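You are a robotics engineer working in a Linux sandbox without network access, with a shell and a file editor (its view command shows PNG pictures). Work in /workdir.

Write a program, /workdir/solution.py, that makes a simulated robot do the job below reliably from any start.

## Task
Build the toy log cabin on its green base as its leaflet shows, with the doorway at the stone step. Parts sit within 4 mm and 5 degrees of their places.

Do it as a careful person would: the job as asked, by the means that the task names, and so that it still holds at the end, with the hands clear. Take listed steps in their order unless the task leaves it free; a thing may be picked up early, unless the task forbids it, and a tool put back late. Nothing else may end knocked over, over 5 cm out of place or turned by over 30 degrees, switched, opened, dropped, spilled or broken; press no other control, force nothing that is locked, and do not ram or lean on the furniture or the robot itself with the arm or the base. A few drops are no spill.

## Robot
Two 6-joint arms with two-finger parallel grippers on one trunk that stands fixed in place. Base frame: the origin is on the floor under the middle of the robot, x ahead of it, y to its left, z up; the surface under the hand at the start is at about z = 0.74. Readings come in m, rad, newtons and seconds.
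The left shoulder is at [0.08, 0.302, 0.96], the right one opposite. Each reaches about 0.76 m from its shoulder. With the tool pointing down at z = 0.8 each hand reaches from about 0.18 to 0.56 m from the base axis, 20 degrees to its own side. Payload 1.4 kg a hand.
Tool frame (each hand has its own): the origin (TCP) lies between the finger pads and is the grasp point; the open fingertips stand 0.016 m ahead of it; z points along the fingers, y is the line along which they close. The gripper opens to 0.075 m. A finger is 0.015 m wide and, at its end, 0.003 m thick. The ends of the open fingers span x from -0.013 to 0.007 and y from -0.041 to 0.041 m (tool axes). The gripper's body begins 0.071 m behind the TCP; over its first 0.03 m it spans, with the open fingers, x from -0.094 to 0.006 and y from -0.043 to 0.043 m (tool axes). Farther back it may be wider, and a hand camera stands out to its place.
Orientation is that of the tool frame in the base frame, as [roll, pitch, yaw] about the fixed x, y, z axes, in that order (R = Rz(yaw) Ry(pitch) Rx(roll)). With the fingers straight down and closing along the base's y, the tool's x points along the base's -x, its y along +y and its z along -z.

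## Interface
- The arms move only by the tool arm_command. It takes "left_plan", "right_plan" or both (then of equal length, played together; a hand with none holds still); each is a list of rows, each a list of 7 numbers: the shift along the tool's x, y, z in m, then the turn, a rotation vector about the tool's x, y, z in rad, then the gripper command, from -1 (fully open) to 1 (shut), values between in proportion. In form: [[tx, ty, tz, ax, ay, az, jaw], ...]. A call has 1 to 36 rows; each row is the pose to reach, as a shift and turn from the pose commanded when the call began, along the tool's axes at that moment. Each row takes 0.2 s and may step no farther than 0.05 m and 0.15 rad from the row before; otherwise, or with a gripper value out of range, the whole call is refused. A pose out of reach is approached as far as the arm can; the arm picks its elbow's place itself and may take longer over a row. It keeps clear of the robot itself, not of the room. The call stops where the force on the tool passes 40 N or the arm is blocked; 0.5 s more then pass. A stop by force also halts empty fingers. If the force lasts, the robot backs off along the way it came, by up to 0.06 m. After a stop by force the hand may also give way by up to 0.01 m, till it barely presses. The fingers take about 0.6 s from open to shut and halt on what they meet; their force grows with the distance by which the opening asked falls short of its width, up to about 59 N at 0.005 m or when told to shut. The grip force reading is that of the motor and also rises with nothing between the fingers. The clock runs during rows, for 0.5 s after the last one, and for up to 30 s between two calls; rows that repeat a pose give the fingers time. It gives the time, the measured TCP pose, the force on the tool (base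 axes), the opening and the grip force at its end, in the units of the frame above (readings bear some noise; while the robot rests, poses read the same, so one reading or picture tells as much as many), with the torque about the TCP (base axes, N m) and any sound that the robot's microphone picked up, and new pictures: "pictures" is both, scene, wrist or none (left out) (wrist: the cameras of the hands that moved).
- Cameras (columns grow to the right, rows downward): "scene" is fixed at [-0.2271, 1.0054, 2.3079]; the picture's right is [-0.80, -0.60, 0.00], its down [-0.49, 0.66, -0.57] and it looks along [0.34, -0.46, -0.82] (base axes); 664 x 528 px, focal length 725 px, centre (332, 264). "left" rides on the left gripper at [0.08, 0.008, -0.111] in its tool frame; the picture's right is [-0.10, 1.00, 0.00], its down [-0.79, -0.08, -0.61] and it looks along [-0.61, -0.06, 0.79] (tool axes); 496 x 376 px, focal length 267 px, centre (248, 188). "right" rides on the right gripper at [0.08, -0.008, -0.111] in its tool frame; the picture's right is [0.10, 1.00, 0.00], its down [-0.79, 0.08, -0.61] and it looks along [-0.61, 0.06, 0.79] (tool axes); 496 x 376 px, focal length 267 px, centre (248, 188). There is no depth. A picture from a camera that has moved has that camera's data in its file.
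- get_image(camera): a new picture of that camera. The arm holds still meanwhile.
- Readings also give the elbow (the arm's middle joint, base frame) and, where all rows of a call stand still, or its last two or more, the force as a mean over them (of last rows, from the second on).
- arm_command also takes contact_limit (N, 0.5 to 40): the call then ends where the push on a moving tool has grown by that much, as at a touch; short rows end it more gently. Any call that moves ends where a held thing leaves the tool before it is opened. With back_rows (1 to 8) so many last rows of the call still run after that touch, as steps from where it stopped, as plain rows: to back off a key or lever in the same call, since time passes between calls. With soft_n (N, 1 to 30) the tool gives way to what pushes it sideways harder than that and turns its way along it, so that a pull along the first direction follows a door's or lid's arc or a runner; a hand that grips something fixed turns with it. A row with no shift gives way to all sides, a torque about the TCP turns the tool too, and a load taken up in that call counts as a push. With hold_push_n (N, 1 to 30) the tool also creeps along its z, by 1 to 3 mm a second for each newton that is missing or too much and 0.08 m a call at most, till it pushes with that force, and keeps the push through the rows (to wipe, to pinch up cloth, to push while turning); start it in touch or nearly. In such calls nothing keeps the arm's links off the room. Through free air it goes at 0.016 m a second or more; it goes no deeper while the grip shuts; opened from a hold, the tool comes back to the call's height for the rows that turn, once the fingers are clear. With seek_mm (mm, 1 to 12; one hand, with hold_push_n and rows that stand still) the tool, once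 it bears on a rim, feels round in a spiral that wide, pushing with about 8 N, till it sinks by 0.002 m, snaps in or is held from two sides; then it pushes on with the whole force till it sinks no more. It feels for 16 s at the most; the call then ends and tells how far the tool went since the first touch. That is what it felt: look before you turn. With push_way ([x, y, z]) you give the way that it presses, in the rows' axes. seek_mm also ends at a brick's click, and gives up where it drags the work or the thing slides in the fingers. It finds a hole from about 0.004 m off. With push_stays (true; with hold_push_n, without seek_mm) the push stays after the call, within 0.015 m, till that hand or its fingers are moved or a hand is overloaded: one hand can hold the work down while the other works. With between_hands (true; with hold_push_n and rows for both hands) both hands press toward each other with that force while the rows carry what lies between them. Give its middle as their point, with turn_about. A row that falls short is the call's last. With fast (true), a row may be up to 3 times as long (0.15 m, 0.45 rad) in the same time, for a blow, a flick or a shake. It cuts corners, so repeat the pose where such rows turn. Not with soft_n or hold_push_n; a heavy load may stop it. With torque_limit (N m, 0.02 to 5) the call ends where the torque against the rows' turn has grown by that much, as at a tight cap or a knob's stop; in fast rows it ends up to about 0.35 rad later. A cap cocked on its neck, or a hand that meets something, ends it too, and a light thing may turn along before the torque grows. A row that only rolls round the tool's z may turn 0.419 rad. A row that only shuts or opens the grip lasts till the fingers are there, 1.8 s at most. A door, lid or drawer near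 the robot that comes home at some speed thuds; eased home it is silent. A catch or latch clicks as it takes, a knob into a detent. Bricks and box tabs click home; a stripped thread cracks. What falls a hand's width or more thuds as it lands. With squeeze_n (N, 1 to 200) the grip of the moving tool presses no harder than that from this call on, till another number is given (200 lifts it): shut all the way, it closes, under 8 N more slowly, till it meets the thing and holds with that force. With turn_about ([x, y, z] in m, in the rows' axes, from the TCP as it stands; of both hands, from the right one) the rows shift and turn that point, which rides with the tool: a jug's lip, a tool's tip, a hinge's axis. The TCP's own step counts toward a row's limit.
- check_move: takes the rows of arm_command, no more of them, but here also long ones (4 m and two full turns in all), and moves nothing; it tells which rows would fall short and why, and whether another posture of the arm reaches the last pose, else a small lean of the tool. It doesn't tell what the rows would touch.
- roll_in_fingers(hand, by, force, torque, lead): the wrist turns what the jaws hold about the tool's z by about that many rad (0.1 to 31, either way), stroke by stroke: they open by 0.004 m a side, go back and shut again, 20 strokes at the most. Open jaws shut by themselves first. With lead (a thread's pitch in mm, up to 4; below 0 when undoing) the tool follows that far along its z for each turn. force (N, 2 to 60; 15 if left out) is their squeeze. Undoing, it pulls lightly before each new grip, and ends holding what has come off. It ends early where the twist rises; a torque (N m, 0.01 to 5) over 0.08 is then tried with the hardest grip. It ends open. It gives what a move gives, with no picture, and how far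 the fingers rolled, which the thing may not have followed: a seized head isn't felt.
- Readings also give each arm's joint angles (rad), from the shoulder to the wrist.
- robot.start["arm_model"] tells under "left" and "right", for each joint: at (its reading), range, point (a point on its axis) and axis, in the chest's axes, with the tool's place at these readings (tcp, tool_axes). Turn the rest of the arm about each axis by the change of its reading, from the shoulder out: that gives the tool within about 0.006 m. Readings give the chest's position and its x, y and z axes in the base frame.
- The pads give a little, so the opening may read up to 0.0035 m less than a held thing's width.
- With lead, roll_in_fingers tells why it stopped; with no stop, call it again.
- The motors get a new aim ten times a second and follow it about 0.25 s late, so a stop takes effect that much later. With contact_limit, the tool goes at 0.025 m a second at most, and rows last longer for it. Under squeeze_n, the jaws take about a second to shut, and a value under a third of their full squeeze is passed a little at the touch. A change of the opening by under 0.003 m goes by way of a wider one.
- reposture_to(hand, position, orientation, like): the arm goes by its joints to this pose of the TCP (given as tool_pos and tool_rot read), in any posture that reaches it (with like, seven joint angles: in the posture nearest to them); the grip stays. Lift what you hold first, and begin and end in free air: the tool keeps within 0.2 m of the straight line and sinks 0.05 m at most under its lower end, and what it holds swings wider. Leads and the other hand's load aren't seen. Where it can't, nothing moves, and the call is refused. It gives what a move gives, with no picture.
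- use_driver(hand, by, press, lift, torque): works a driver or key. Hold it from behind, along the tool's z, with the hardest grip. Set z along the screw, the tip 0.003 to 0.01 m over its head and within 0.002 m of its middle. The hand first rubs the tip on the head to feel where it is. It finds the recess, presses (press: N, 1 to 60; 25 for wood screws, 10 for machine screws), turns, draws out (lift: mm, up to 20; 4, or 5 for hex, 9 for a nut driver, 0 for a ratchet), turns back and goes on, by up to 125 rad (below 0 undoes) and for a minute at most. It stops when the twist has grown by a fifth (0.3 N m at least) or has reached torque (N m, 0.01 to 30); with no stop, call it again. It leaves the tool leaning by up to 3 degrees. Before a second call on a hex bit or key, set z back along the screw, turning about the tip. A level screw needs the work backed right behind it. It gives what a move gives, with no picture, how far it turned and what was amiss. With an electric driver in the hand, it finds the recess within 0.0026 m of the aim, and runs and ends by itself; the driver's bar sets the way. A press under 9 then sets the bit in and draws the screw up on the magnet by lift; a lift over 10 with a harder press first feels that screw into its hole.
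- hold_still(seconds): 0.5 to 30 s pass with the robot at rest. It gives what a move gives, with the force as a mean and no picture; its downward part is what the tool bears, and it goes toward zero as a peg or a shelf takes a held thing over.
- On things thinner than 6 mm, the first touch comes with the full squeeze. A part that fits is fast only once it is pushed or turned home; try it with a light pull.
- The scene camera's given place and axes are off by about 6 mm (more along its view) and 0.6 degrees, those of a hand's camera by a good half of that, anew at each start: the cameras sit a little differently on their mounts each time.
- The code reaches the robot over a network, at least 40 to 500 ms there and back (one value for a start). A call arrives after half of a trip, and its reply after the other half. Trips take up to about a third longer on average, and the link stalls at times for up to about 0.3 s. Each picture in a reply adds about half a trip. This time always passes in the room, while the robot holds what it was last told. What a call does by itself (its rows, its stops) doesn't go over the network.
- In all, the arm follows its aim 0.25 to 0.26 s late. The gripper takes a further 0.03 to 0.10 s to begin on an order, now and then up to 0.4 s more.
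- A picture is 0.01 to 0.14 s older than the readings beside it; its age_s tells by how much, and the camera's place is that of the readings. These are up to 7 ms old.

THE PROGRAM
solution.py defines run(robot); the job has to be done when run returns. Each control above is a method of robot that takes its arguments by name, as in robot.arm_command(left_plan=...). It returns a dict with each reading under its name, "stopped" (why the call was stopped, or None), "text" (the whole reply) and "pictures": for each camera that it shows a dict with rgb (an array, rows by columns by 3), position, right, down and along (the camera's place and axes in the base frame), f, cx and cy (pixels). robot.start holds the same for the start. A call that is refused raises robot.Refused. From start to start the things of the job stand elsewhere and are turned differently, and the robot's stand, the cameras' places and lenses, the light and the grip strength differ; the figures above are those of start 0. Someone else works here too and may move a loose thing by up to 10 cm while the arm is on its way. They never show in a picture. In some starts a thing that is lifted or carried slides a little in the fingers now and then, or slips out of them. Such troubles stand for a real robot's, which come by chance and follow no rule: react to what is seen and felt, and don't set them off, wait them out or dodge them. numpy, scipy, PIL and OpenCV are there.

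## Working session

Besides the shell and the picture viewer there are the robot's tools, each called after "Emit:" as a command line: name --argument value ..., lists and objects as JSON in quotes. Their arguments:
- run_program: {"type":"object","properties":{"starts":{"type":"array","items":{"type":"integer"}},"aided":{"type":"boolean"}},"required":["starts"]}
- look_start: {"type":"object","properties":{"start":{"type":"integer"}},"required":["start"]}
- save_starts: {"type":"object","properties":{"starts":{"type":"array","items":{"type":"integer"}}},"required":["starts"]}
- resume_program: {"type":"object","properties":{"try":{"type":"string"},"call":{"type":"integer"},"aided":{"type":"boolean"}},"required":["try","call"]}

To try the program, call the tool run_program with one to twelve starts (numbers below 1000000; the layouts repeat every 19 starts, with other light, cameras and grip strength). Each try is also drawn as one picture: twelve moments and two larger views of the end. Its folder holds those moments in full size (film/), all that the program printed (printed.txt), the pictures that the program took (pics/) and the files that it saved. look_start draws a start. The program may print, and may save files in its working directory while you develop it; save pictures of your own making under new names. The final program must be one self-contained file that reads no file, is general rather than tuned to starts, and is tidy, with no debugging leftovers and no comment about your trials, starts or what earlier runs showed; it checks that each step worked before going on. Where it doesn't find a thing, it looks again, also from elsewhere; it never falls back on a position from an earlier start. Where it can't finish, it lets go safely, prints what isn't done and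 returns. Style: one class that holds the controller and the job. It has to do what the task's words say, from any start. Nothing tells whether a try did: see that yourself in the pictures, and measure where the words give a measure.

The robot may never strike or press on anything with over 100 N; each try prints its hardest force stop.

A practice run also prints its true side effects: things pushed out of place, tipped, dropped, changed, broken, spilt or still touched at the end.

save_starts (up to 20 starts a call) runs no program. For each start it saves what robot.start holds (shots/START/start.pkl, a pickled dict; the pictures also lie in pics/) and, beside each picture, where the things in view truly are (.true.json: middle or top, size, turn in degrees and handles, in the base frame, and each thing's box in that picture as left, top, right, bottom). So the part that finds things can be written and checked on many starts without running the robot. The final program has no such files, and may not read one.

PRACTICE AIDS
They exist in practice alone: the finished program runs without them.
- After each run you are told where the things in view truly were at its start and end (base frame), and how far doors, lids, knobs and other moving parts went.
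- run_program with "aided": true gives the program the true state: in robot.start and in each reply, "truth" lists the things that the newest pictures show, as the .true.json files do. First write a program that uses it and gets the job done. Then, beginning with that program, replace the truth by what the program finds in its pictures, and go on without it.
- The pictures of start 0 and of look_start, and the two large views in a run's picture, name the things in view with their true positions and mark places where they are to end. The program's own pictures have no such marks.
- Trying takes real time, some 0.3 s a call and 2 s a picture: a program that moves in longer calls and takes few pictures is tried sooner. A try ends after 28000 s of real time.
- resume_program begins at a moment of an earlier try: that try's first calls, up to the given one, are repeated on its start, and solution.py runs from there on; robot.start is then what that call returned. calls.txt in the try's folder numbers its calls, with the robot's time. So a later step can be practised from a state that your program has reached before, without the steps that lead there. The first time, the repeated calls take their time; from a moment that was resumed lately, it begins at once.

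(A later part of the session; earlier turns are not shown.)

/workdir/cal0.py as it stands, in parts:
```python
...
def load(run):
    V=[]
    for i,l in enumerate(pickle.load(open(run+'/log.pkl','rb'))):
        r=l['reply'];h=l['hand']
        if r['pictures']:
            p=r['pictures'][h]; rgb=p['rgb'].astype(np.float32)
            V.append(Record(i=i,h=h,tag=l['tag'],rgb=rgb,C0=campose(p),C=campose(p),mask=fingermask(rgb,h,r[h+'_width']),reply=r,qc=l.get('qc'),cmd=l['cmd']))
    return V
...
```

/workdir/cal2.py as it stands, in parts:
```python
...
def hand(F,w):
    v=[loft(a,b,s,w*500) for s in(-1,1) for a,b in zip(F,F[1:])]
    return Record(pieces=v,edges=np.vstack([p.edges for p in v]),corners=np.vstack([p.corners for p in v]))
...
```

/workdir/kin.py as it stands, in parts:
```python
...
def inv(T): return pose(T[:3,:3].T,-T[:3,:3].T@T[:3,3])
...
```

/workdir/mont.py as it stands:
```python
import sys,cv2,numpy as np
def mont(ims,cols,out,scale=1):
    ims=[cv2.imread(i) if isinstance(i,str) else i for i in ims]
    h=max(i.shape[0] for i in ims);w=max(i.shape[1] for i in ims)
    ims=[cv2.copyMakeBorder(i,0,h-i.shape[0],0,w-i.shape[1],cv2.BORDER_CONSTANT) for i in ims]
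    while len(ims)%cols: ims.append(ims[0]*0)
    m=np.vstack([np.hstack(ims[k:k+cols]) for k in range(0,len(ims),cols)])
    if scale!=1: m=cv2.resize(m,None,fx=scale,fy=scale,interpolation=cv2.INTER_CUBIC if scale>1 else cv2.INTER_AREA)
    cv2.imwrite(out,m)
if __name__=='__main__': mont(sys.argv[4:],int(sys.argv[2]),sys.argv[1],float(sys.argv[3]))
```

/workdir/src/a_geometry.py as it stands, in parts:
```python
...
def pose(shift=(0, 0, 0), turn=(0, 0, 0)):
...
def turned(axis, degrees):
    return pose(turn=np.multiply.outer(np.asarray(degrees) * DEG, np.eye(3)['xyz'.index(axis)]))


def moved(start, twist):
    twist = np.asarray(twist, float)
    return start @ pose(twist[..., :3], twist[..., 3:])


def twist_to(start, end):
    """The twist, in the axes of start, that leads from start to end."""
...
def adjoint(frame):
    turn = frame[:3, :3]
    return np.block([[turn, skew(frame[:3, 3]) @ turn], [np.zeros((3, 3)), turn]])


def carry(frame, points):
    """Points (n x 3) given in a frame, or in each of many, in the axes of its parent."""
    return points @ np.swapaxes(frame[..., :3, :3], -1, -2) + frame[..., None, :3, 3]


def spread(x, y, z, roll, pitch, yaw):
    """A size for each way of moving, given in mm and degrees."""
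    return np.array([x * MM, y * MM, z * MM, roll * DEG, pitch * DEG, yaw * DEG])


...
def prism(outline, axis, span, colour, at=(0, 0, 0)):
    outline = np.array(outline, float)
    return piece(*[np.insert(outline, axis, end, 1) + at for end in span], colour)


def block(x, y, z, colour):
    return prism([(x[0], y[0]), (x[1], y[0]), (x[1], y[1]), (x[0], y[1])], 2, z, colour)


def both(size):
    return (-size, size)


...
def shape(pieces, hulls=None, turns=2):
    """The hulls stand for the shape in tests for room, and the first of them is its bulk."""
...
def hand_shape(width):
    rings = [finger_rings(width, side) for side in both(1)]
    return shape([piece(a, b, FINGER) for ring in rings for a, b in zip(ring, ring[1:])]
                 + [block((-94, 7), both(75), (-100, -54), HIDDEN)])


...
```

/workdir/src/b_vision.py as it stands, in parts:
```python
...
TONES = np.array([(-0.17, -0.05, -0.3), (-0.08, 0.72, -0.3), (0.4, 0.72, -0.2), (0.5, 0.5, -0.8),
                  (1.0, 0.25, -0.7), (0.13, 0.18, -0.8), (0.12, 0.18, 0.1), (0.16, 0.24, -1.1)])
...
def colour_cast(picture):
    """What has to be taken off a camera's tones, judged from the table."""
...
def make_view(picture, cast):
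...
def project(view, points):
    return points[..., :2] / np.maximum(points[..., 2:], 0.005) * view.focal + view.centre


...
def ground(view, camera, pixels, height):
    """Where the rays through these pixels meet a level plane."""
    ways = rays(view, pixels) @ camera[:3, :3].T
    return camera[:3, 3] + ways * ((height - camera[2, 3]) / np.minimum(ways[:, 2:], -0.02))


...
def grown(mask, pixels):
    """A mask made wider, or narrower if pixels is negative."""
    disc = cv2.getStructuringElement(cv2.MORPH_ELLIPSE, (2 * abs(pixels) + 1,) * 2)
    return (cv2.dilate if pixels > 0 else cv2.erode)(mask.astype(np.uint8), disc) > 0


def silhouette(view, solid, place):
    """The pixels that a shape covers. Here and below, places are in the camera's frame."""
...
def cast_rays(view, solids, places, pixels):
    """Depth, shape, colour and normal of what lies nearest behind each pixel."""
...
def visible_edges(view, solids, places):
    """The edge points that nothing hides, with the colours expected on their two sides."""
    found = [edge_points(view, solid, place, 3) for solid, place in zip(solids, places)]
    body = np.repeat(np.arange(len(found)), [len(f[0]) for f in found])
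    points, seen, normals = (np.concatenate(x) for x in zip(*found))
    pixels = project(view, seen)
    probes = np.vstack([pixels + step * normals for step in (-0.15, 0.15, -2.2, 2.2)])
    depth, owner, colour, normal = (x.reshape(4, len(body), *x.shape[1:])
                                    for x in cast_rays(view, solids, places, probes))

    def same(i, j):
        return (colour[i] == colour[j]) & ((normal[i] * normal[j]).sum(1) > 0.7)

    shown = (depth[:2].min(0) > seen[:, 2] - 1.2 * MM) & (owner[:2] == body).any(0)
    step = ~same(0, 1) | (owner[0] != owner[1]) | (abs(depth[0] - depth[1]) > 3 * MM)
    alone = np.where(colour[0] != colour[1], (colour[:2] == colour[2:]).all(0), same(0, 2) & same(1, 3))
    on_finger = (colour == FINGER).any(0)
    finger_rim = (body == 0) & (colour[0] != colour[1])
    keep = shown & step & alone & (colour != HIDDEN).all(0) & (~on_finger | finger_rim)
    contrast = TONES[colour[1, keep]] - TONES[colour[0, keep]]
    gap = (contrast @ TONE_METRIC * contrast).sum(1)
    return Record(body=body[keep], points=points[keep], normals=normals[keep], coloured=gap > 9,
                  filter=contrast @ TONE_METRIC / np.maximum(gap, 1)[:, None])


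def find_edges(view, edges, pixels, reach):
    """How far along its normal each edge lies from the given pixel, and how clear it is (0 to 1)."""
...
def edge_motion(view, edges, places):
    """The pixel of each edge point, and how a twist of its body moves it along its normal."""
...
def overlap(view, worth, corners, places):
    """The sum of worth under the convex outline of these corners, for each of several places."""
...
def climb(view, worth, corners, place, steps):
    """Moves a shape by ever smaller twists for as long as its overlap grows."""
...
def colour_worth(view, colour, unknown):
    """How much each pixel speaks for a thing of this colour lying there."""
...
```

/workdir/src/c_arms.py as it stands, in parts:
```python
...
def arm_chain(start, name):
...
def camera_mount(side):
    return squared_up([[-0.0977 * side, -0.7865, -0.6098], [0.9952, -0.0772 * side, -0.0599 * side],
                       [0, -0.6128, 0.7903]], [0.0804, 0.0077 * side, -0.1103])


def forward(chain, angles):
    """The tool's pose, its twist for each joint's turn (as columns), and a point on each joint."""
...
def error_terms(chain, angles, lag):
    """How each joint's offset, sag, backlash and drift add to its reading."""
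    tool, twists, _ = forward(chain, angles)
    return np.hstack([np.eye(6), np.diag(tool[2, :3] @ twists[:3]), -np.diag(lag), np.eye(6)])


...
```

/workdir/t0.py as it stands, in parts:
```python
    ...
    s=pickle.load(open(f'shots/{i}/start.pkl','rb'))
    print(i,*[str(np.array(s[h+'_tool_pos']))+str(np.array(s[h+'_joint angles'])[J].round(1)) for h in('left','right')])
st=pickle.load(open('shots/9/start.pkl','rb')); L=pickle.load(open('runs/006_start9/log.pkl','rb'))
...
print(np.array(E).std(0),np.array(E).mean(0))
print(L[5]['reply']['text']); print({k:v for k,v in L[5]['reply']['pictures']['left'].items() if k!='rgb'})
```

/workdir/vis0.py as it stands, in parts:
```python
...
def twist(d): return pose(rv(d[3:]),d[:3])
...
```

```bash
cd /workdir; cat >> src/b_vision.py <<'E'


def recognise(view, camera, blob, unknown, kinds):
    """The kind of loose part that covers a blob best: its share of the blob, its name and its pose."""
    worth = np.where(blob, 1, -1).astype(np.float32) * ~unknown
    pixels = np.argwhere(blob)[:, ::-1] + 0.5
    guesses = []
    for kind in kinds:
        solid = SHAPES[kind]
        middle = solid.bulk.mean(0)[2]
        centre = ground(view, camera, pixels, TABLE_Z - solid.low[2] + middle).mean(0) - middle * UP
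        places = inv(camera) @ pose(centre) @ turned('z', np.arange(0, 180, 10))
        place = places[overlap(view, worth, solid.bulk, places).argmax()]
        score, place = climb(view, worth, solid.bulk, place, np.diag(spread(6, 6, 0, 0, 0, 5))[[0, 1, 5]])
        hue = (view.labels[blob] == solid.colour).mean()
        guesses.append((score / len(pixels) - 0.2 * (1 - hue), kind, camera @ place))
    return max(guesses, key=lambda guess: guess[0])


def recognise_base(view, camera, unknown):
    """The base's place in the camera's frame; its sills and its step tell which way round it lies."""
    solid, worth = SHAPES['base'], colour_worth(view, GREEN, unknown)
    green = grown(grown((view.labels == GREEN) & ~unknown, -3), 3)
    centre = np.median(ground(view, camera, np.argwhere(green)[:, ::-1], TABLE_Z + 0.02), 0) - 0.02 * UP
    grid = np.argwhere(~unknown[::3, ::3]) * 3
    labels, guesses = view.labels[tuple(grid.T)], []
    for place in inv(camera) @ pose(centre) @ turned('z', np.arange(0, 360, 30)):
        place = climb(view, worth, solid.bulk, place, np.diag(spread(20, 20, 0, 0, 0, 8))[[0, 1, 5]])[1]
        place = climb(view, worth, solid.bulk, place, np.diag(spread(6, 6, 6, 2, 2, 2)))[1]
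        colours = cast_rays(view, [solid], [place], grid[:, ::-1] + 0.5)[2]
        guesses.append((((colours == GREEN) != (labels == GREEN)).sum() / max((colours == GREEN).sum(), 1), place))
    return min(guesses, key=lambda guess: guess[0])


def support(edges, slopes, found, body):
    """The share of a body's edges that were found, for the way of moving where it is least."""
    mine = edges.body == body
    rows = slopes[mine] * spread(1, 1, 1, 1, 1, 1) * np.where(edges.coloured[mine], 1, 0.4)[:, None]
    every, some = (rows.T @ (rows * share) + 10 * np.eye(6) for share in (1, found[mine, None]))
    return np.linalg.eigvals(inv(every) @ some).real.min()
E
cat > src/e_class.py <<'E'


class CabinBuilder:
    """What is known of the arms and the parts, the means to move and look, and the job itself."""

    def __init__(self, robot):
        self.robot = robot
        self.mean, self.cov = np.zeros(0), np.zeros((0, 0))
        self.arms = [self.new_arm('left', 1), self.new_arm('right', -1)]
        self.base, self.parts = None, []
        self.interest = np.ones(len(CELLS))
        self.table = np.zeros(len(CELLS))
        self.fixtures = [(ROBOT_BODY, np.eye(4)), (WIDE_LEAFLET, pose((0.5, 0, TABLE_Z)))]
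        self.sides = np.array([-0.44, 0.56])

    # The filter. A frame hangs on its parent by an anchor pose and a small, uncertain twist.

    def new_slot(self, sigma):
        slot = slice(len(self.mean), len(self.mean) + len(sigma))
        self.mean, self.cov = np.pad(self.mean, (0, len(sigma))), np.pad(self.cov, (0, len(sigma)))
        self.cov[slot, slot] = np.diag(sigma ** 2)
        return slot

    def new_frame(self, parent, anchor, sigma, **more):
        return Record(parent=parent, anchor=anchor, slot=self.new_slot(sigma), **more)

    def new_arm(self, name, side):
        start = self.robot.start
        angles = np.array(start[name + '_joint angles'])[JOINTS]
        arm = Record(name=name, side=side, chain=arm_chain(start, name), angles=angles, command=angles,
                     lag=np.zeros(6), bias=SAG.copy(), band=DEAD_BAND.copy(), opening=OPEN,
                     width=start[name + '_width'], held=None, cast=colour_cast(start['pictures'][name]),
                     parent=self.new_frame(None, np.eye(4), spread(6, 6, 6, 0.4, 0.4, 0.4)),
                     slot=self.new_slot(ARM_ERRORS))
        arm.hand = self.new_frame(arm, np.eye(4), spread(1.5, 1.5, 1.5, 0.5, 0.5, 0.5), kind='hand')
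        arm.camera = self.new_frame(arm.hand, camera_mount(side), spread(2.5, 2.5, 4.5, 0.35, 0.35, 0.35))
        return arm

    def errors(self, arm, angles, lag):
        """What has to be added to an arm's joint readings, and the terms that make it up."""
        terms = error_terms(arm.chain, angles, lag)
        return terms @ self.mean[arm.slot] - PLAY * lag, terms

    def true_angles(self, arm):
        return arm.angles + self.errors(arm, arm.angles, arm.lag)[0]

    def local(self, frame):
        return moved(frame.anchor, self.mean[frame.slot])

    def locate(self, frame):
        """A frame's pose in the room, and how its twist depends on the filter's state."""
        if frame is None:
            return np.eye(4), np.zeros((6, len(self.mean)))
        if hasattr(frame, 'chain'):
            errors, terms = self.errors(frame, frame.angles, frame.lag)
            local, twists, _ = forward(frame.chain, frame.angles + errors)
            own = twists @ terms
        else:
            local, own = self.local(frame), np.eye(6)
        place, effect = self.locate(frame.parent)
        effect = adjoint(inv(local)) @ effect
        effect[:, frame.slot] += own
        return place @ local, effect

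    def place(self, frame):
        return self.locate(frame)[0]

    def relate(self, viewer, frames):
        """The poses of frames as seen from another, and how their twists depend on the state."""
        origin, by_viewer = self.locate(viewer)
        places, effects = zip(*map(self.locate, frames))
        places = inv(origin) @ np.array(places)
        return places, np.vstack([effect - adjoint(inv(place)) @ by_viewer
                                  for place, effect in zip(places, effects)])

    def loosen(self, frame, sigma):
        self.cov[frame.slot, frame.slot] += np.diag(sigma ** 2)

    def reset(self, frame, parent, anchor, sigma):
        frame.parent, frame.anchor = parent, anchor
        self.mean[frame.slot] = self.cov[frame.slot] = self.cov[:, frame.slot] = 0
        self.loosen(frame, sigma)

    def hand_over(self, frame, parent):
        """Hangs a frame on another parent and keeps all that is known of it."""
        places, effect = self.relate(parent, [frame])
        change = np.eye(len(self.mean))
        change[frame.slot] = effect
        frame.parent, frame.anchor = parent, places[0]
        self.mean[frame.slot] = 0
        self.cov = change @ self.cov @ change.T

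    def gain(self, effect, information):
        return self.cov @ effect.T @ inv(np.eye(len(effect)) + information @ effect @ self.cov @ effect.T)

    def assume(self, viewer, frame, place, sigma):
        """Takes in that a frame has this pose as seen from another."""
        places, effect = self.relate(viewer, [frame])
        gain = self.gain(effect, np.diag(sigma ** -2)) * sigma ** -2
        self.mean = self.mean + gain @ twist_to(places[0], place)
        self.cov = self.cov - gain @ effect @ self.cov

    # Looking.

    def match(self, view, arm, bodies, trust, reaches, prior):
        """Fits the state to the edges in a picture. Gives each body's support and the new covariance."""
        solids = [body.solid for body in bodies]
        places, effect = self.relate(arm.camera, bodies)
        for reach in reaches:
            edges = visible_edges(view, solids, places)
            start = edge_motion(view, edges, places)[0]
            offsets, clear = find_edges(view, edges, start, reach)
            for _ in range(3):
                pixels, slopes = edge_motion(view, edges, places)
                miss = offsets - ((pixels - start) * edges.normals).sum(1)
                weight = clear * trust[edges.body] * (edges.coloured | (reach < 5))
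                weight = weight / (1 + (2 * miss / reach) ** 2) ** 2
                weight /= (1 + np.bincount(edges.body, weight)[edges.body] / 60) * (reach / 2) ** 2
                rows = (np.eye(len(bodies))[edges.body, :, None] * slopes[:, None]).reshape(len(miss), -1)
                information = rows.T @ (rows * weight[:, None])
                gain = self.gain(effect, information)
                self.mean = prior + gain @ (rows.T @ (weight * miss) + information @ effect @ (self.mean - prior))
                places, effect = self.relate(arm.camera, bodies)
        found = (clear > 0) & (abs(miss) < 1.3)
        cov = self.cov - gain @ information @ effect @ self.cov
        self.shown = Record(edges=edges, pixels=pixels, miss=miss, clear=clear, found=found)  # DEV
        return np.array([support(edges, slopes, found, i) for i in range(len(bodies))]), (cov + cov.T) / 2

    def outline(self, view, arm, body):
        return silhouette(view, body.solid, inv(self.place(arm.camera)) @ self.place(body))

    def hidden(self, view, arm):
        """The pixels that the hand may cover."""
        arm.hand.solid = hand_shape(round(arm.width, 4))
        mask = grown(self.outline(view, arm, arm.hand), 4)
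        mask[250:] = True
        return mask

    def fit_fingers(self, arm, picture):
        view = make_view(picture, arm.cast)
        self.hidden(view, arm)
        self.cov = self.match(view, arm, [arm.hand], np.ones(1), (24, 16, 10, 6, 3, 2), self.mean)[1]
E
cat > src/d_job.py <<'E'


# The room.

OPEN = 0.075
CELL = 0.005
CELL_X, CELL_Y = np.arange(0.13, 0.9, CELL), np.arange(-0.66, 0.66, CELL)
CELLS = np.array([(x, y, TABLE_Z) for x in CELL_X for y in CELL_Y])
ROBOT_BODY = shape([block((-200, 170), both(440), (795, 855), HIDDEN)])
WIDE_LEAFLET = shape([prism([(0, 0), (600, 0), (160, 300)], 1, both(400), HIDDEN)])
WIDE_LEAFLET.hulls = WIDE_LEAFLET.pieces
E
cat > load.py <<'E'
import glob,pickle,time,sys
_src=''.join(open(f).read() for f in sorted(glob.glob('/workdir/src/[a-z]_*.py')))
open('/tmp/prog.py','w').write(_src)
exec(compile(_src,'/tmp/prog.py','exec'))
from mont import mont
np.set_printoptions(precision=2,suppress=True,linewidth=170)
def draw(rgb,s,k=2):
    im=cv2.resize(rgb[...,::-1].astype(np.uint8),None,fx=k,fy=k,interpolation=cv2.INTER_CUBIC)
    for p,f,c in zip(s.pixels,s.found,s.edges.coloured):
        cv2.circle(im,tuple(((p*k-.5)*8).astype(int).tolist()),6,((0,255,0) if c else (255,255,0)) if f else ((0,0,255) if c else (255,0,255)),-1,cv2.LINE_AA,3)
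    return im
E
cat > t1.py <<'E'
from load import *
ims=[]
for i in range(19):
    st=pickle.load(open(f'shots/{i}/start.pkl','rb')); b=CabinBuilder(Record(start=st))
    for a in b.arms:
        t=time.time(); p=st['pictures'][a.name]; b.fit_fingers(a,p); s=b.shown
        print(i,a.name,b.mean[a.camera.slot]/spread(1,1,1,1,1,1),np.sqrt(np.diag(b.cov)[a.camera.slot])/spread(1,1,1,1,1,1),len(s.found),s.found.mean().round(2),np.median(abs(s.miss[s.found])).round(2),a.cast,round(time.time()-t,2))
        ims.append((s.found.mean(),draw(p['rgb'],s)[200:560]))
ims.sort(key=lambda x:x[0]); mont([x[1] for x in ims[:4]+ims[-2:]],2,'v/a.png')
E
python3 t1.py
```

```text
0 left [ 2.18 -1.45  2.85  0.21  0.07  0.06] [0.8  0.5  0.57 0.24 0.29 0.17] 188 0.8 0.29 [ 0.02 -0.    4.96] 0.3
0 right [-5.21 -4.57  1.98  0.26 -0.11  0.28] [0.81 0.51 0.6  0.25 0.29 0.18] 193 0.78 0.16 [0.01 0.01 4.95] 0.27
1 left [-3.9  -0.58  8.96  0.09 -0.18  0.02] [0.78 0.46 0.56 0.23 0.3  0.16] 198 0.81 0.12 [-0.    0.01  4.67] 0.28
1 right [-4.24 -3.3   8.88  0.3  -0.12  0.19] [0.77 0.47 0.5  0.24 0.29 0.17] 202 0.83 0.19 [-0.03  0.01  4.87] 0.29
2 left [-0.52 -1.13  0.46  0.14 -0.03  0.08] [0.83 0.52 0.65 0.25 0.3  0.19] 186 0.81 0.26 [0.01 0.01 5.09] 0.29
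2 right [ 0.36  0.15  2.14 -0.08  0.   -0.13] [0.81 0.51 0.51 0.24 0.29 0.17] 189 0.9 0.15 [ 0.   -0.01  5.08] 0.3
3 left [-1.95  0.58  1.36  0.27 -0.13 -0.02] [0.82 0.53 0.53 0.26 0.3  0.18] 186 0.83 0.31 [-0.03  0.    4.92] 0.29
3 right [ 3.4   1.65 10.45 -0.06  0.25  0.25] [0.79 0.45 0.54 0.24 0.3  0.17] 203 0.77 0.2 [-0.06 -0.06  5.11] 0.29
4 left [-1.23  2.2   5.28 -0.01  0.03  0.17] [0.82 0.48 0.63 0.24 0.3  0.17] 189 0.81 0.19 [-0.01 -0.03  4.79] 0.3
4 right [ 2.57 -3.71  3.33  0.33  0.13 -0.05] [0.79 0.51 0.53 0.27 0.29 0.17] 194 0.74 0.36 [-0.02 -0.03  4.91] 0.28
5 left [ 1.19 -2.22 -4.58  0.17 -0.01 -0.08] [0.84 0.58 0.67 0.28 0.29 0.19] 175 0.76 0.17 [-0.05 -0.01  5.04] 0.28
5 right [-1.77  1.79 -3.25  0.1  -0.04  0.1 ] [0.85 0.65 1.07 0.27 0.3  0.21] 177 0.63 0.31 [0.01 0.02 4.89] 0.27
6 left [ 5.44 -0.92  7.83  0.18  0.3   0.14] [0.79 0.5  0.49 0.25 0.3  0.18] 198 0.87 0.28 [-0.09 -0.01  4.75] 0.28
6 right [-0.64  0.6  -0.95  0.15  0.21  0.34] [0.83 0.55 0.65 0.26 0.3  0.18] 181 0.77 0.24 [-0.03  0.03  5.15] 0.29
7 left [ 1.17  1.24  2.06 -0.05 -0.09 -0.29] [0.81 0.52 0.51 0.25 0.3  0.17] 185 0.9 0.11 [-0.01 -0.02  4.96] 0.28
7 right [-2.69  0.24  8.62 -0.06 -0.16 -0.06] [0.79 0.57 0.49 0.25 0.3  0.18] 198 0.77 0.16 [ 0.02 -0.01  4.95] 0.29
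8 left [-0.58 -1.26  8.19  0.14 -0.02  0.18] [0.8  0.45 0.6  0.24 0.3  0.17] 200 0.68 0.13 [-0.    0.02  4.99] 0.29
8 right [ 2.   -2.71 -1.98  0.22  0.25  0.1 ] [0.84 0.56 0.68 0.26 0.29 0.2 ] 181 0.64 0.21 [-0.02 -0.02  4.9 ] 0.27
9 left [-1.95 -0.4  -3.75  0.21 -0.15 -0.11] [0.85 0.55 0.71 0.26 0.3  0.19] 179 0.85 0.27 [-0.   -0.06  4.98] 0.28
9 right [-0.42 -1.39  7.8   0.21  0.07  0.13] [0.8  0.5  0.58 0.25 0.3  0.19] 199 0.66 0.32 [ 0.01 -0.01  4.87] 0.29
10 left [ 2.55 -4.4   7.53  0.29 -0.02 -0.22] [0.79 0.49 0.54 0.26 0.29 0.18] 200 0.9 0.31 [-0.09 -0.01  5.02] 0.28
10 right [-0.31 -1.02  9.16  0.16 -0.07  0.  ] [0.8  0.47 0.68 0.23 0.3  0.19] 201 0.64 0.22 [-0.04  0.04  4.92] 0.3
11 left [-0.64 -2.04  7.18  0.21  0.07  0.25] [0.8  0.46 0.58 0.24 0.29 0.18] 198 0.87 0.2 [-0.05 -0.01  5.02] 0.29
11 right [-2.95 -0.74  3.87 -0.07 -0.07  0.12] [0.8  0.49 0.57 0.24 0.29 0.18] 192 0.82 0.14 [-0.04 -0.    4.92] 0.27
12 left [ 5.08  0.52  7.47  0.25  0.24 -0.03] [0.8  0.49 0.54 0.25 0.3  0.17] 197 0.76 0.27 [-0.01  0.    5.17] 0.25
12 right [ 1.67 -0.77  4.1   0.28  0.06 -0.01] [0.82 0.51 0.59 0.25 0.3  0.19] 192 0.82 0.18 [0.01 0.03 5.04] 0.23
13 left [-2.91  0.33  4.65 -0.03 -0.32 -0.39] [0.82 0.47 0.67 0.24 0.3  0.18] 191 0.86 0.2 [ 0.01 -0.03  5.12] 0.27
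13 right [-0.52 -1.45  0.25  0.3  -0.05 -0.04] [0.83 0.56 0.6  0.27 0.29 0.19] 183 0.78 0.17 [0.03 0.01 5.2 ] 0.26
14 left [ 2.24 -0.63  1.83  0.08  0.16  0.09] [0.82 0.56 0.55 0.28 0.3  0.18] 187 0.83 0.11 [-0.01  0.02  5.06] 0.21
14 right [2.56 2.72 4.69 0.16 0.27 0.31] [0.85 0.66 0.72 0.28 0.31 0.24] 190 0.49 0.3 [-0.04  0.    4.92] 0.19
15 left [ 0.85  1.45 -0.51  0.23  0.07  0.02] [0.83 0.54 0.89 0.25 0.3  0.2 ] 183 0.74 0.19 [-0.02 -0.01  4.97] 0.18
15 right [ 0.45 -0.94  4.93  0.06  0.1   0.11] [0.8  0.47 0.54 0.24 0.29 0.17] 193 0.81 0.16 [-0.02 -0.01  4.99] 0.19
16 left [ 1.69  3.22  1.87  0.    0.02 -0.24] [0.87 0.73 0.58 0.29 0.31 0.24] 185 0.54 0.35 [-0.04  0.02  5.08] 0.2
16 right [ 1.56  2.46 -0.98  0.08  0.15  0.12] [0.83 0.54 0.6  0.26 0.3  0.18] 180 0.79 0.29 [0.04 0.05 5.09] 0.2
17 left [ 0.78  1.05  7.99 -0.05 -0.07 -0.17] [0.8  0.47 0.54 0.24 0.3  0.17] 198 0.87 0.13 [-0.03  0.01  4.95] 0.27
17 right [-1.91  0.54  3.47  0.25 -0.02  0.19] [0.82 0.55 0.67 0.26 0.3  0.19] 191 0.77 0.26 [-0.01  0.02  4.96] 0.22
18 left [-1.71 -1.92 -1.9   0.17 -0.09  0.06] [0.82 0.53 0.61 0.25 0.29 0.17] 184 0.89 0.16 [0.02 0.04 5.14] 0.22
18 right [ 1.46 -2.52 -0.98  0.19  0.03 -0.08] [0.84 0.59 0.66 0.3  0.29 0.2 ] 184 0.64 0.17 [0.02 0.04 5.21] 0.27
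```

View /workdir/v/a.png

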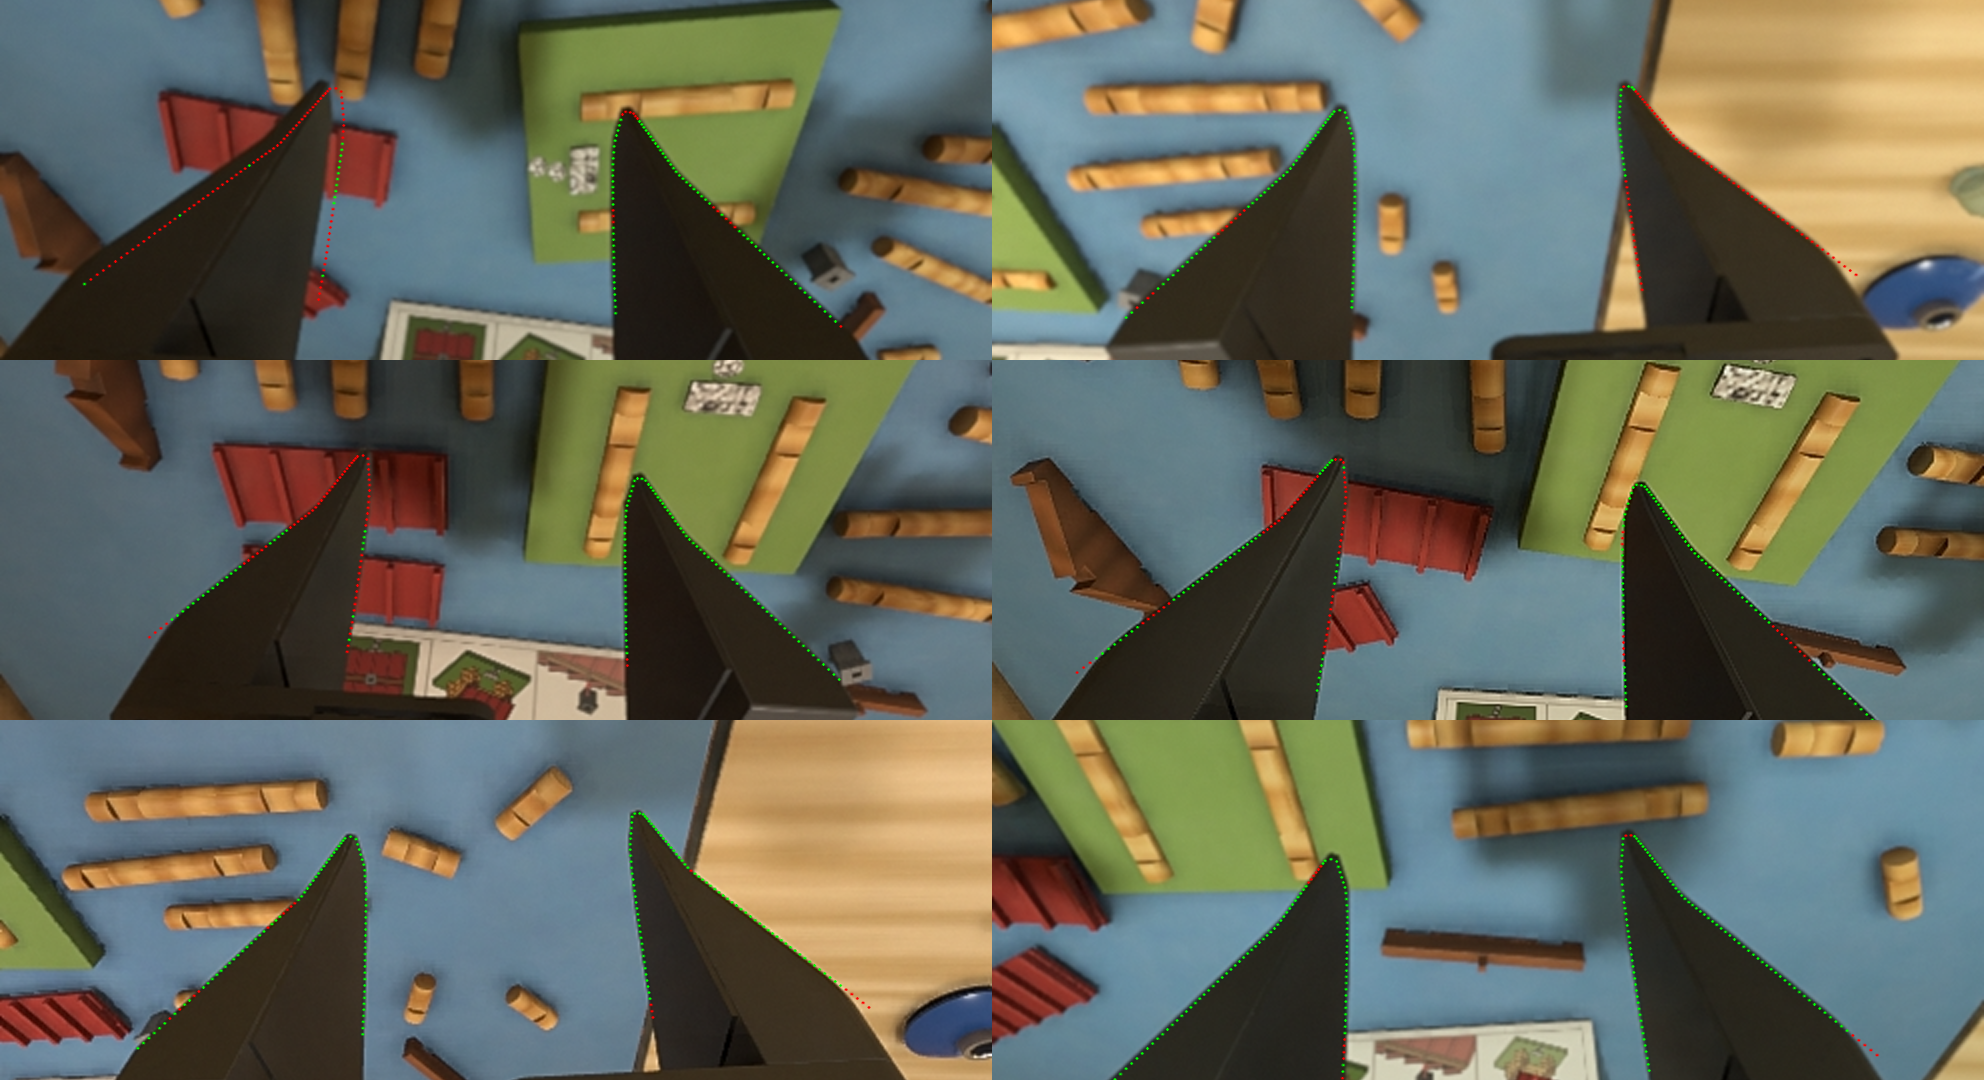

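```bash
cd /workdir; python3 - <<'E'
s=open('src/b_vision.py').read()
s=s.replace('''    contrast = TONES[colour[1, keep]]''','''    for side, step in enumerate(both(7)):
        x, y = np.clip(pixels + step * normals, 0, view.size - 1).astype(int).T
        backdrop = finger_rim & (colour[side] == TABLE) & (view.labels[y, x] != GREY)
        colour[side, backdrop] = view.labels[y, x][backdrop]
    contrast = TONES[colour[1, keep]]''')
open('src/b_vision.py','w').write(s)
E
cat > src/f_look.py <<'E'

    def look(self, arm):
        self.observe(arm, self.robot.get_image(camera=arm.name)['pictures'][arm.name])

    def observe(self, arm, picture):
        """Brings all that is known into line with a picture."""
        view = make_view(picture, arm.cast)
        hidden = self.hidden(view, arm)
        if self.base is None:
            self.find_base(view, arm, hidden)
        if self.base is None:
            return
        self.cov[arm.slot, arm.slot][-6:, -6:] += np.diag(DRIFT / 5) ** 2
        bodies = [arm.hand] + [part for part in [self.base, *self.parts]
                               if (self.outline(view, arm, part) & ~hidden).sum() > 40]
        trust = np.array([arm.held is None] + [True] * (len(bodies) - 1), float)
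        prior = self.mean
        if self.base in bodies and self.blur(view, arm, self.base) > 5:
            self.take_hint(view, arm, hidden)
        quality, cov = self.match(view, arm, bodies, trust, (10, 6, 3, 2), prior)
        absent = np.array([0] + [self.absence(view, arm, body, hidden) for body in bodies[1:]])
        self.shown.report = [(b.kind, round(q, 2), round(a, 2)) for b, q, a in zip(bodies, quality, absent)]  # DEV
        self.cov = cov
        self.discover(view, arm, hidden)

    def blur(self, view, arm, body):
        """How uncertain a body's place in the picture is, in pixels."""
        places, effect = self.relate(arm.camera, [body])
        return np.sqrt(np.trace((effect @ self.cov @ effect.T)[:3, :3])) * view.focal / norm(places[0, :3, 3])

    def absence(self, view, arm, body, hidden):
        """The share of a body's outline in which the ground shows."""
        labels = view.labels[grown(self.outline(view, arm, body), -1) & ~hidden]
        return ((labels == TABLE) | ((labels == GREEN) & (body is not self.base))).sum() / (len(labels) + 30)

    def take_hint(self, view, arm, hidden):
        """Starts the fit from where the green patch of the base lies."""
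        place = climb(view, colour_worth(view, GREEN, hidden), self.base.solid.bulk,
                      self.relate(arm.camera, [self.base])[0][0], np.diag(spread(12, 12, 8, 2, 2, 3)))[1]
        cov = self.cov
        self.assume(arm.camera, self.base, place, spread(2, 2, 2, 1.5, 1.5, 1))
        self.cov = cov

    def find_base(self, view, arm, hidden):
        if ((view.labels == GREEN) & ~hidden).sum() < 8000:
            return
        camera = self.place(arm.camera)
        misfit, place = recognise_base(view, camera, hidden)
        self.misfit = misfit  # DEV
        if misfit < 0.2:
            self.base = self.new_frame(None, level(camera @ place, TABLE_Z), spread(40, 40, 0.1, 0.05, 0.05, 10),
                                       kind='base', solid=SHAPES['base'])

    def discover(self, view, arm, hidden):
        """Adds the loose parts that show whole and are not known yet, and maps the free table."""
        known = grown(np.any([self.outline(view, arm, part) for part in [self.base, *self.parts]], 0), 3)
        cut = hidden.copy()
        cut[[0, -1]] = cut[:, [0, -1]] = True
        camera, new = self.place(arm.camera), []
        for colours, kinds in (([WOOD, BROWN, RED], KINDS[:-1]), ([GREY], KINDS[-1:])):
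            count, blobs = cv2.connectedComponents(
                grown(grown(np.isin(view.labels, colours) & ~known & ~hidden, -1), 1).astype(np.uint8))
            for index in np.flatnonzero(np.bincount(blobs.ravel())[1:] > 120) + 1:
                blob = blobs == index
                ring = grown(blob, 5) & ~grown(blob, 2)
                if (grown(blob, 2) & cut).any() or (view.labels[ring] <= GREEN).mean() < 0.7:
                    continue
                score, kind, place = recognise(view, camera, blob, known, kinds)
                self.shown.report.append(('new', kind, round(score, 2)))  # DEV
                if score > 0.6:
                    new.append(self.new_frame(None, place, spread(10, 10, 0.2, 1, 0.2, 10), kind=kind,
                                              solid=SHAPES[kind], seat=None))
        if new:
            quality, self.cov = self.match(view, arm, [arm.hand, *new], np.array([0.0] + [1] * len(new)),
                                           (5, 3, 2), self.mean) if 0 else self.match2(view, arm, new)
            self.parts += [part for part, share in zip(new, quality[1:]) if share > 0.3]
        self.map_table(view, camera, cut, known)

    def match2(self, view, arm, new):
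        shown = self.shown
        result = self.match(view, arm, [arm.hand, *new], np.array([0.0] + [1] * len(new)), (5, 3, 2), self.mean)
        shown.report.append(result[0].round(2))
        self.shown = shown
        return result

    def map_table(self, view, camera, cut, known):
        points = carry(inv(camera), CELLS)
        x, y = np.clip(project(view, points), 0, view.size - 1).astype(int).T
        seen = ~cut[y, x] & (norm(points, axis=1) < 0.7)
        free = view.labels[y, x] == TABLE
        self.table += np.where(free, 1, -1.0 * ~known[y, x]) * seen
        self.interest *= np.where(seen, np.where(free | known[y, x], 0.15, 0.6), 1)
E
cat >> src/d_job.py <<'E'
KINDS = ['long log', 'medium log', 'short log', 'gable', 'ridge beam', 'roof panel', 'chimney']


def level(place, height):
    """The upright pose at this height that is nearest to a given one."""
    return pose((*place[:2, 3], height), (0, 0, np.arctan2(place[1, 0], place[0, 0])))
E
cat > t2.py <<'E'
from load import *
st=pickle.load(open('shots/9/start.pkl','rb')); L=pickle.load(open('runs/006_start9/log.pkl','rb'))
b=CabinBuilder(Record(start=st)); ims={}
for a in b.arms: b.fit_fingers(a,st['pictures'][a.name])
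for i,l in enumerate(L):
    r=l['reply']
    for a in b.arms:
        q=np.array(r[a.name+'_joint angles'])[JOINTS]; d=q-a.angles
        a.lag=np.clip(a.lag+d/PLAY,-1,1); a.angles=q; a.width=r[a.name+'_width']
        k=np.exp(-norm(d)/.4); s=slice(a.slot.stop-6,a.slot.stop)
        b.mean[s]*=k; b.cov[s]*=k; b.cov[:,s]*=k; b.cov[s,s]+=np.diag(DRIFT**2)*(1-k*k)
        if r['pictures'] and a.name==l['hand']:
            t=time.time(); p=r['pictures'][a.name]; before=b.place(a.hand); b.observe(a,p)
            if b.base is None: print(i,'no base',getattr(b,'misfit',0)); continue
            print(i,a.name,l['tag'],'%.1fs'%(time.time()-t),twist_to(before,b.place(a.hand))/spread(1,1,1,1,1,1),len(b.parts),' '.join('%s:%s/%s'%(x[0][:3],x[1],x[2]) if isinstance(x,tuple) else str(x) for x in b.shown.report))
            ims[i]=draw(p['rgb'],b.shown)[:520]
for p in [b.base]+b.parts:
    T=b.place(p); print(p.kind,(T[:3,3]*1000).round(0),np.degrees(np.arctan2(T[1,0],T[0,0])).round(1))
print([(t['name'],t['centre'],t['yaw']) for t in L[1]['reply']['truth']])
pickle.dump(ims,open('/tmp/ims.pkl','wb'))
E
python3 t1.py | awk '{print $1,$2,$(NF-6),$(NF-5)}' | head -0; python3 t2.py
```

```text
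1 left jaw 2.0s [-10.12  -0.63  -1.09   0.49  -2.96  -0.04] 2 han:0.63/0.0 bas:0.99/0.01 new:medium log/0.83 new:medium log/0.8 [0.63 1.   0.99]
2 left jaw 0.5s [-0.33 -0.07 -0.08  0.07 -0.15  0.05] 2 han:0.85/0.0 bas:0.96/0.01 med:1.0/0.0 med:0.98/0.0
3 left jaw 0.5s [ 0.38 -0.1   0.23  0.08  0.06  0.01] 2 han:0.86/0.0 bas:0.99/0.01 med:0.99/0.0 med:0.99/0.0
4 left jaw 0.5s [ 0.1  -0.12  0.01  0.08 -0.01  0.07] 2 han:0.72/0.0 bas:0.99/0.01 med:0.98/0.0 med:0.99/0.0
5 left jaw 0.5s [-0.02  0.17 -0.17 -0.07  0.04 -0.07] 2 han:0.54/0.0 bas:0.97/0.01 med:0.98/0.0 med:0.99/0.0
6 left jaw 0.5s [-0.04  0.01 -0.2   0.01 -0.07  0.01] 2 han:0.61/0.0 bas:0.97/0.01 med:0.98/0.0 med:0.99/0.0
7 left base 0.5s [ 1.76  2.12 -1.2   0.02  0.38  0.22] 2 han:0.82/0.0 bas:0.96/0.0 med:1.0/0.0 med:0.99/0.0
8 left base 0.5s [-0.39  2.88  0.16 -0.29 -0.53 -0.85] 2 han:0.85/0.0 bas:0.83/0.0 med:0.99/0.0
9 left base 0.6s [ 0.11 -0.17 -1.01 -0.17 -0.02 -0.29] 2 han:0.72/0.0 bas:0.98/0.0 med:0.95/0.0 med:0.99/0.0
10 left base 0.6s [-0.05  1.32 -0.69 -0.34  0.18  0.01] 2 han:0.8/0.0 bas:0.77/0.0 med:0.96/0.0 med:0.96/0.01
11 left base 0.5s [ 1.46  0.53  1.13 -0.24  0.16  0.12] 2 han:0.57/0.0 bas:0.55/0.0 med:0.98/0.0 med:1.0/0.0
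12 left base 0.9s [-0.77  1.05 -0.07 -0.06 -0.31  0.01] 3 han:0.77/0.0 bas:0.78/0.0 new:medium log/0.77 new:roof panel/0.22 new:chimney/0.2 [0.76 0.66]
13 left base 1.0s [-1.16 -1.82  1.25  0.41 -0.2   0.22] 5 han:0.82/0.0 bas:0.86/0.0 med:1.0/0.0 med:0.61/0.0 new:medium log/0.8 new:medium log/0.75 [0.73 0.8  0.78]
14 left base 0.6s [ 0.65 -0.71 -1.48  0.19  0.03  0.03] 5 han:0.82/0.0 bas:0.3/0.01 med:1.0/0.0 med:1.0/0.0 med:0.26/0.0
15 left base 0.6s [-4.22 -0.19  0.14  0.12 -1.01  0.58] 5 han:0.81/0.0 bas:0.91/0.0 med:1.0/0.0 med:0.99/0.0
16 left small 0.6s [ 3.68 -0.19  0.17  0.08  0.79  0.11] 5 han:0.74/0.0 bas:0.82/0.0 med:1.0/0.0 med:0.97/0.0 med:0.26/0.0
17 left small 0.6s [-1.55  0.7   0.68 -0.19 -0.3   0.11] 5 han:0.83/0.0 bas:0.92/0.0 med:1.0/0.0 med:0.99/0.0
18 left small 0.6s [-0.7  -0.67  0.27  0.04 -0.12 -1.08] 5 han:0.81/0.0 bas:0.87/0.0 med:1.0/0.0 med:0.99/0.0
19 left small 0.6s [ 1.45 -0.52 -1.2   0.05  0.24 -0.28] 5 han:0.78/0.0 bas:0.75/0.0 med:1.0/0.0 med:1.0/0.0 med:0.3/0.0
20 left small 0.5s [ 0.84  0.34 -0.3  -0.07  0.17  0.51] 5 han:0.59/0.0 bas:0.98/0.0 med:0.96/0.0 med:0.99/0.0
21 left small 0.5s [-1.4  -0.04 -0.16  0.01 -0.29  0.19] 5 han:0.81/0.0 bas:0.94/0.0 med:1.0/0.0 med:0.99/0.0
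22 left small 0.5s [-1.    0.14  0.21  0.02 -0.2  -0.49] 5 han:0.78/0.0 bas:0.81/0.0 med:1.0/0.0 med:0.98/0.0
23 left small 0.5s [ 0.63 -0.8   0.2   0.12  0.14 -0.07] 5 han:0.72/0.0 bas:0.97/0.0 med:0.98/0.0 med:1.0/0.0
24 left parts 0.7s [-0.67 -1.45 -1.81  0.09 -0.13  0.03] 6 han:0.7/0.0 bas:0.74/0.0 new:ridge beam/0.87 new:chimney/-7.98 [0.7  0.97]
25 left parts 0.6s [ 2.5   1.48 -0.88 -0.36  0.56 -1.36] 6 han:0.35/0.0 bas:0.6/0.0 med:0.18/0.0 rid:0.97/0.0
26 left parts 0.4s [ 0.13 -0.    0.59  0.2   0.02  0.89] 6 han:0.52/0.0 med:0.22/0.0 rid:0.98/0.0
27 left parts 0.5s [ 2.13  1.23 -0.42 -0.19  0.39 -0.72] 6 han:0.69/0.0 bas:0.53/0.01 rid:0.98/0.0 new:chimney/-4.83
28 left parts 0.5s [-3.27  0.96 -5.91 -0.23 -0.85 -0.16] 7 han:0.76/0 new:chimney/0.8 [0.76 0.95]
29 left parts 0.4s [ 0.86  1.14  1.54 -0.24  0.16  0.11] 7 han:0.7/0.0 chi:0.1/0.4
30 left parts 0.3s [ 0.96  0.58  0.14 -0.05  0.14  0.15] 7 han:0.34/0.0 chi:0.13/0.14 new:chimney/-0.01
31 left parts 1.3s [-4.67 -0.12  0.48 -0.07 -0.86 -0.2 ] 10 han:0.83/0.0 bas:0.6/0.01 med:0.9/0.0 med:0.35/0.0 med:0.47/0.0 rid:1.0/0.0 new:short log/0.84 new:short log/0.81 new:short log/0.78 [0.83 1.   1.   0.98]
32 left parts 0.5s [-0.08 -2.91  0.26  0.3   0.07  0.41] 10 han:0.83/0.0 med:0.79/0.0 rid:0.99/0.0 chi:0.52/0.23 sho:1.0/0.0 sho:0.94/0.0 sho:0.98/0.0
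34 right jaw 0.9s [-2.3  -9.52  1.74 -0.1   0.96  0.85] 11 han:0.67/0.0 bas:0.82/0.0 med:0.52/0.0 med:0.8/0.0 med:0.89/0.0 rid:0.99/0.01 chi:0.76/0.33 sho:0.96/0.0 sho:1.0/0.0 new:roof panel/0.17 new:short log/0.62 [0.67 1.  ]
35 right jaw 0.9s [ 0.51 -0.14  0.73  0.07  0.07 -0.04] 11 han:0.75/0.0 bas:0.79/0.0 med:0.56/0.0 med:0.81/0.0 med:0.87/0.0 rid:0.99/0.01 sho:0.99/0.0 sho:1.0/0.0 sho:1.0/0.0 new:roof panel/0.19
36 right jaw 1.0s [-0.06 -0.08  0.   -0.04 -0.05 -0.1 ] 11 han:0.78/0.0 bas:0.78/0.0 med:0.56/0.0 med:0.81/0.0 med:0.86/0.0 rid:0.99/0.01 sho:0.99/0.0 sho:1.0/0.0 sho:1.0/0.0 sho:1.0/0.0 new:roof panel/0.19
37 right jaw 1.1s [ 0.21 -0.04 -0.05 -0.06  0.04 -0.12] 11 han:0.74/0.0 bas:0.76/0.0 med:0.55/0.0 med:0.8/0.0 med:0.89/0.0 rid:1.0/0.0 sho:0.99/0.0 sho:1.0/0.0 sho:1.0/0.0 sho:1.0/0.0 new:roof panel/0.19
38 right jaw 1.0s [-0.16 -0.03 -0.13  0.05 -0.02  0.05] 11 han:0.34/0.0 bas:0.75/0.0 med:0.54/0.0 med:0.8/0.0 med:0.87/0.0 rid:0.99/0.01 sho:0.94/0.01 sho:1.0/0.0 sho:1.0/0.0 sho:1.0/0.0 new:roof panel/0.19
39 right jaw 1.0s [ 0.55 -0.07  0.2  -0.01  0.13  0.02] 11 han:0.65/0.0 bas:0.81/0.0 med:0.55/0.0 med:0.81/0.0 med:0.88/0.0 rid:0.95/0.01 chi:0.76/0.32 sho:0.99/0.0 sho:1.0/0.0 sho:1.0/0.0 new:roof panel/0.14
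40 right base 0.7s [-2.83 -1.02 -2.18  0.25 -0.84  0.22] 11 han:0.71/0.0 bas:0.78/0.0 med:0.55/0.0 med:0.75/0.0 rid:0.99/0.01 sho:1.0/0.0 sho:1.0/0.0
41 right base 1.0s [ 2.57 -0.4   1.71 -0.34  0.4  -0.64] 11 han:0.74/0.0 bas:0.92/0.0 med:0.97/0.0 med:0.85/0.0 med:0.73/0.0 rid:0.99/0.01
42 right base 0.9s [ 1.12 -0.73  0.41  0.5  -0.13 -0.67] 11 han:0.85/0.0 bas:0.8/0.0 med:1.0/0.0 med:0.34/0.0 med:0.47/0.0 rid:0.94/0.01 chi:0.85/0.18 sho:1.0/0.0
43 right base 0.8s [ 0.1   1.25 -1.35 -0.44 -0.38 -0.76] 11 han:0.74/0.0 bas:0.98/0.0 med:1.0/0.0 med:0.98/0.0 med:0.29/0.0 rid:0.97/0.0
44 right base 0.9s [-0.04 -2.43 -2.32  0.48 -0.08  0.75] 11 han:0.86/0.0 bas:0.71/0.0 med:0.48/0.0 med:0.67/0.0 rid:1.0/0.02 sho:1.0/0.06 sho:1.0/0.0
45 right parts 0.8s [-3.9   0.14 -0.85  0.15 -0.67  0.52] 12 han:0.75/0.0 bas:0.87/0.0 new:roof panel/0.95 [0.75 1.  ]
46 right parts 0.6s [-0.3  -1.33 -1.24  0.12 -0.35  0.79] 12 han:0.79/0.0 med:0.66/0.0 med:0.81/0.0 roo:0.95/0.0 new:chimney/0.0 new:chimney/-2.26
47 right parts 0.9s [ 1.28 -0.07 -0.81 -0.05  0.58 -0.36] 12 han:0.23/0.0 bas:0.84/0.03 med:0.67/0.0 med:0.46/0.0 med:0.97/0.1 med:1.0/0.04 med:1.0/0.04 rid:1.0/0.01 chi:0.98/0.02 sho:0.99/0.0 sho:1.0/0.0 sho:0.98/0.0 sho:0.99/0.0 roo:0.87/0.0
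48 right parts 1.0s [ 0.2  -3.18 -1.17  0.58  0.37 -0.53] 12 han:0.28/0.0 bas:0.85/0.02 med:0.65/0.0 med:0.26/0.0 med:0.91/0.0 med:1.0/0.0 med:1.0/0.0 rid:0.99/0.01 chi:0.99/0.0 sho:0.99/0.0 sho:1.0/0.0 sho:1.0/0.0 sho:0.99/0.0 roo:0.75/0.0
49 right parts 0.4s [-0.01 -0.   -0.02  0.    0.01 -0.01] 12 han:0.78/0 new:chimney/0.0
50 right parts 0.5s [-0.01 -0.   -0.03  0.    0.   -0.  ] 12 han:0.76/0 new:chimney/-8.57
51 right parts 0.6s [ 0.98  0.1   0.44 -0.3   0.33  0.36] 13 han:0.67/0 new:gable/0.85 [0.68 0.97]
52 right parts 0.4s [-0.19 -1.04  1.    0.27 -0.02  0.21] 13 han:0.68/0.0 gab:0.99/0.0
53 right parts 0.7s [-1.23  0.75 -0.24 -0.15 -0.28 -0.07] 13 han:0.78/0.0 bas:0.68/0.02 med:0.99/0.0 med:0.98/0.0 roo:0.97/0.0 gab:0.98/0.0
base [384. 116. 740.] -90.3
medium log [266. -33. 749.] -3.9
medium log [265. -99. 749.] 4.1
medium log [240. 278. 750.] 85.2
medium log [303. 331. 750.] 88.2
medium log [354. 346. 749.] 97.5
ridge beam [506. 306. 740.] 86.8
chimney [522. 531. 740.] 8.6
short log [310. 480. 749.] 169.4
short log [347. 405. 749.] 97.4
short log [406. 536. 749.] 78.1
short log [243. 536. 749.] 111.1
roof panel [ 428. -148.  740.] 93.2
gable [ 268. -377.  740.] 23.4
[('cabin base', [0.365, 0.115, 0.756], -90.0), ('short log', [0.232, 0.533, 0.75], 112.0), ('short log', [0.299, 0.477, 0.75], 170.0), ('long log', [0.231, 0.28, 0.75], -95.0), ('medium log', [0.258, -0.033, 0.75], -4.0), ('medium log', [0.257, -0.1, 0.75], 4.0), ('short log', [0.394, 0.533, 0.75], 78.0), ('short log', [0.478, 0.487, 0.75], 89.0), ('long log', [0.292, 0.331, 0.75], -91.0), ('medium log', [0.25, -0.156, 0.75], 3.0), ('medium log', [0.277, -0.198, 0.75], 0.0), ('long log', [0.343, 0.348, 0.75], -82.0), ('long log', [0.424, 0.33, 0.75], 105.0), ('gable', [0.274, -0.262, 0.765], -83.0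), ('roof panel', [0.42, -0.146, 0.749], 93.0), ('gable', [0.262, -0.375, 0.765], -67.0)]
```

```bash
cd /workdir; python3 -c "
from load import *
ims=pickle.load(open('/tmp/ims.pkl','rb')); mont([ims[i] for i in (12,13,14,29,47,31)],2,'v/a.png')"
```

```text
(no output)
```

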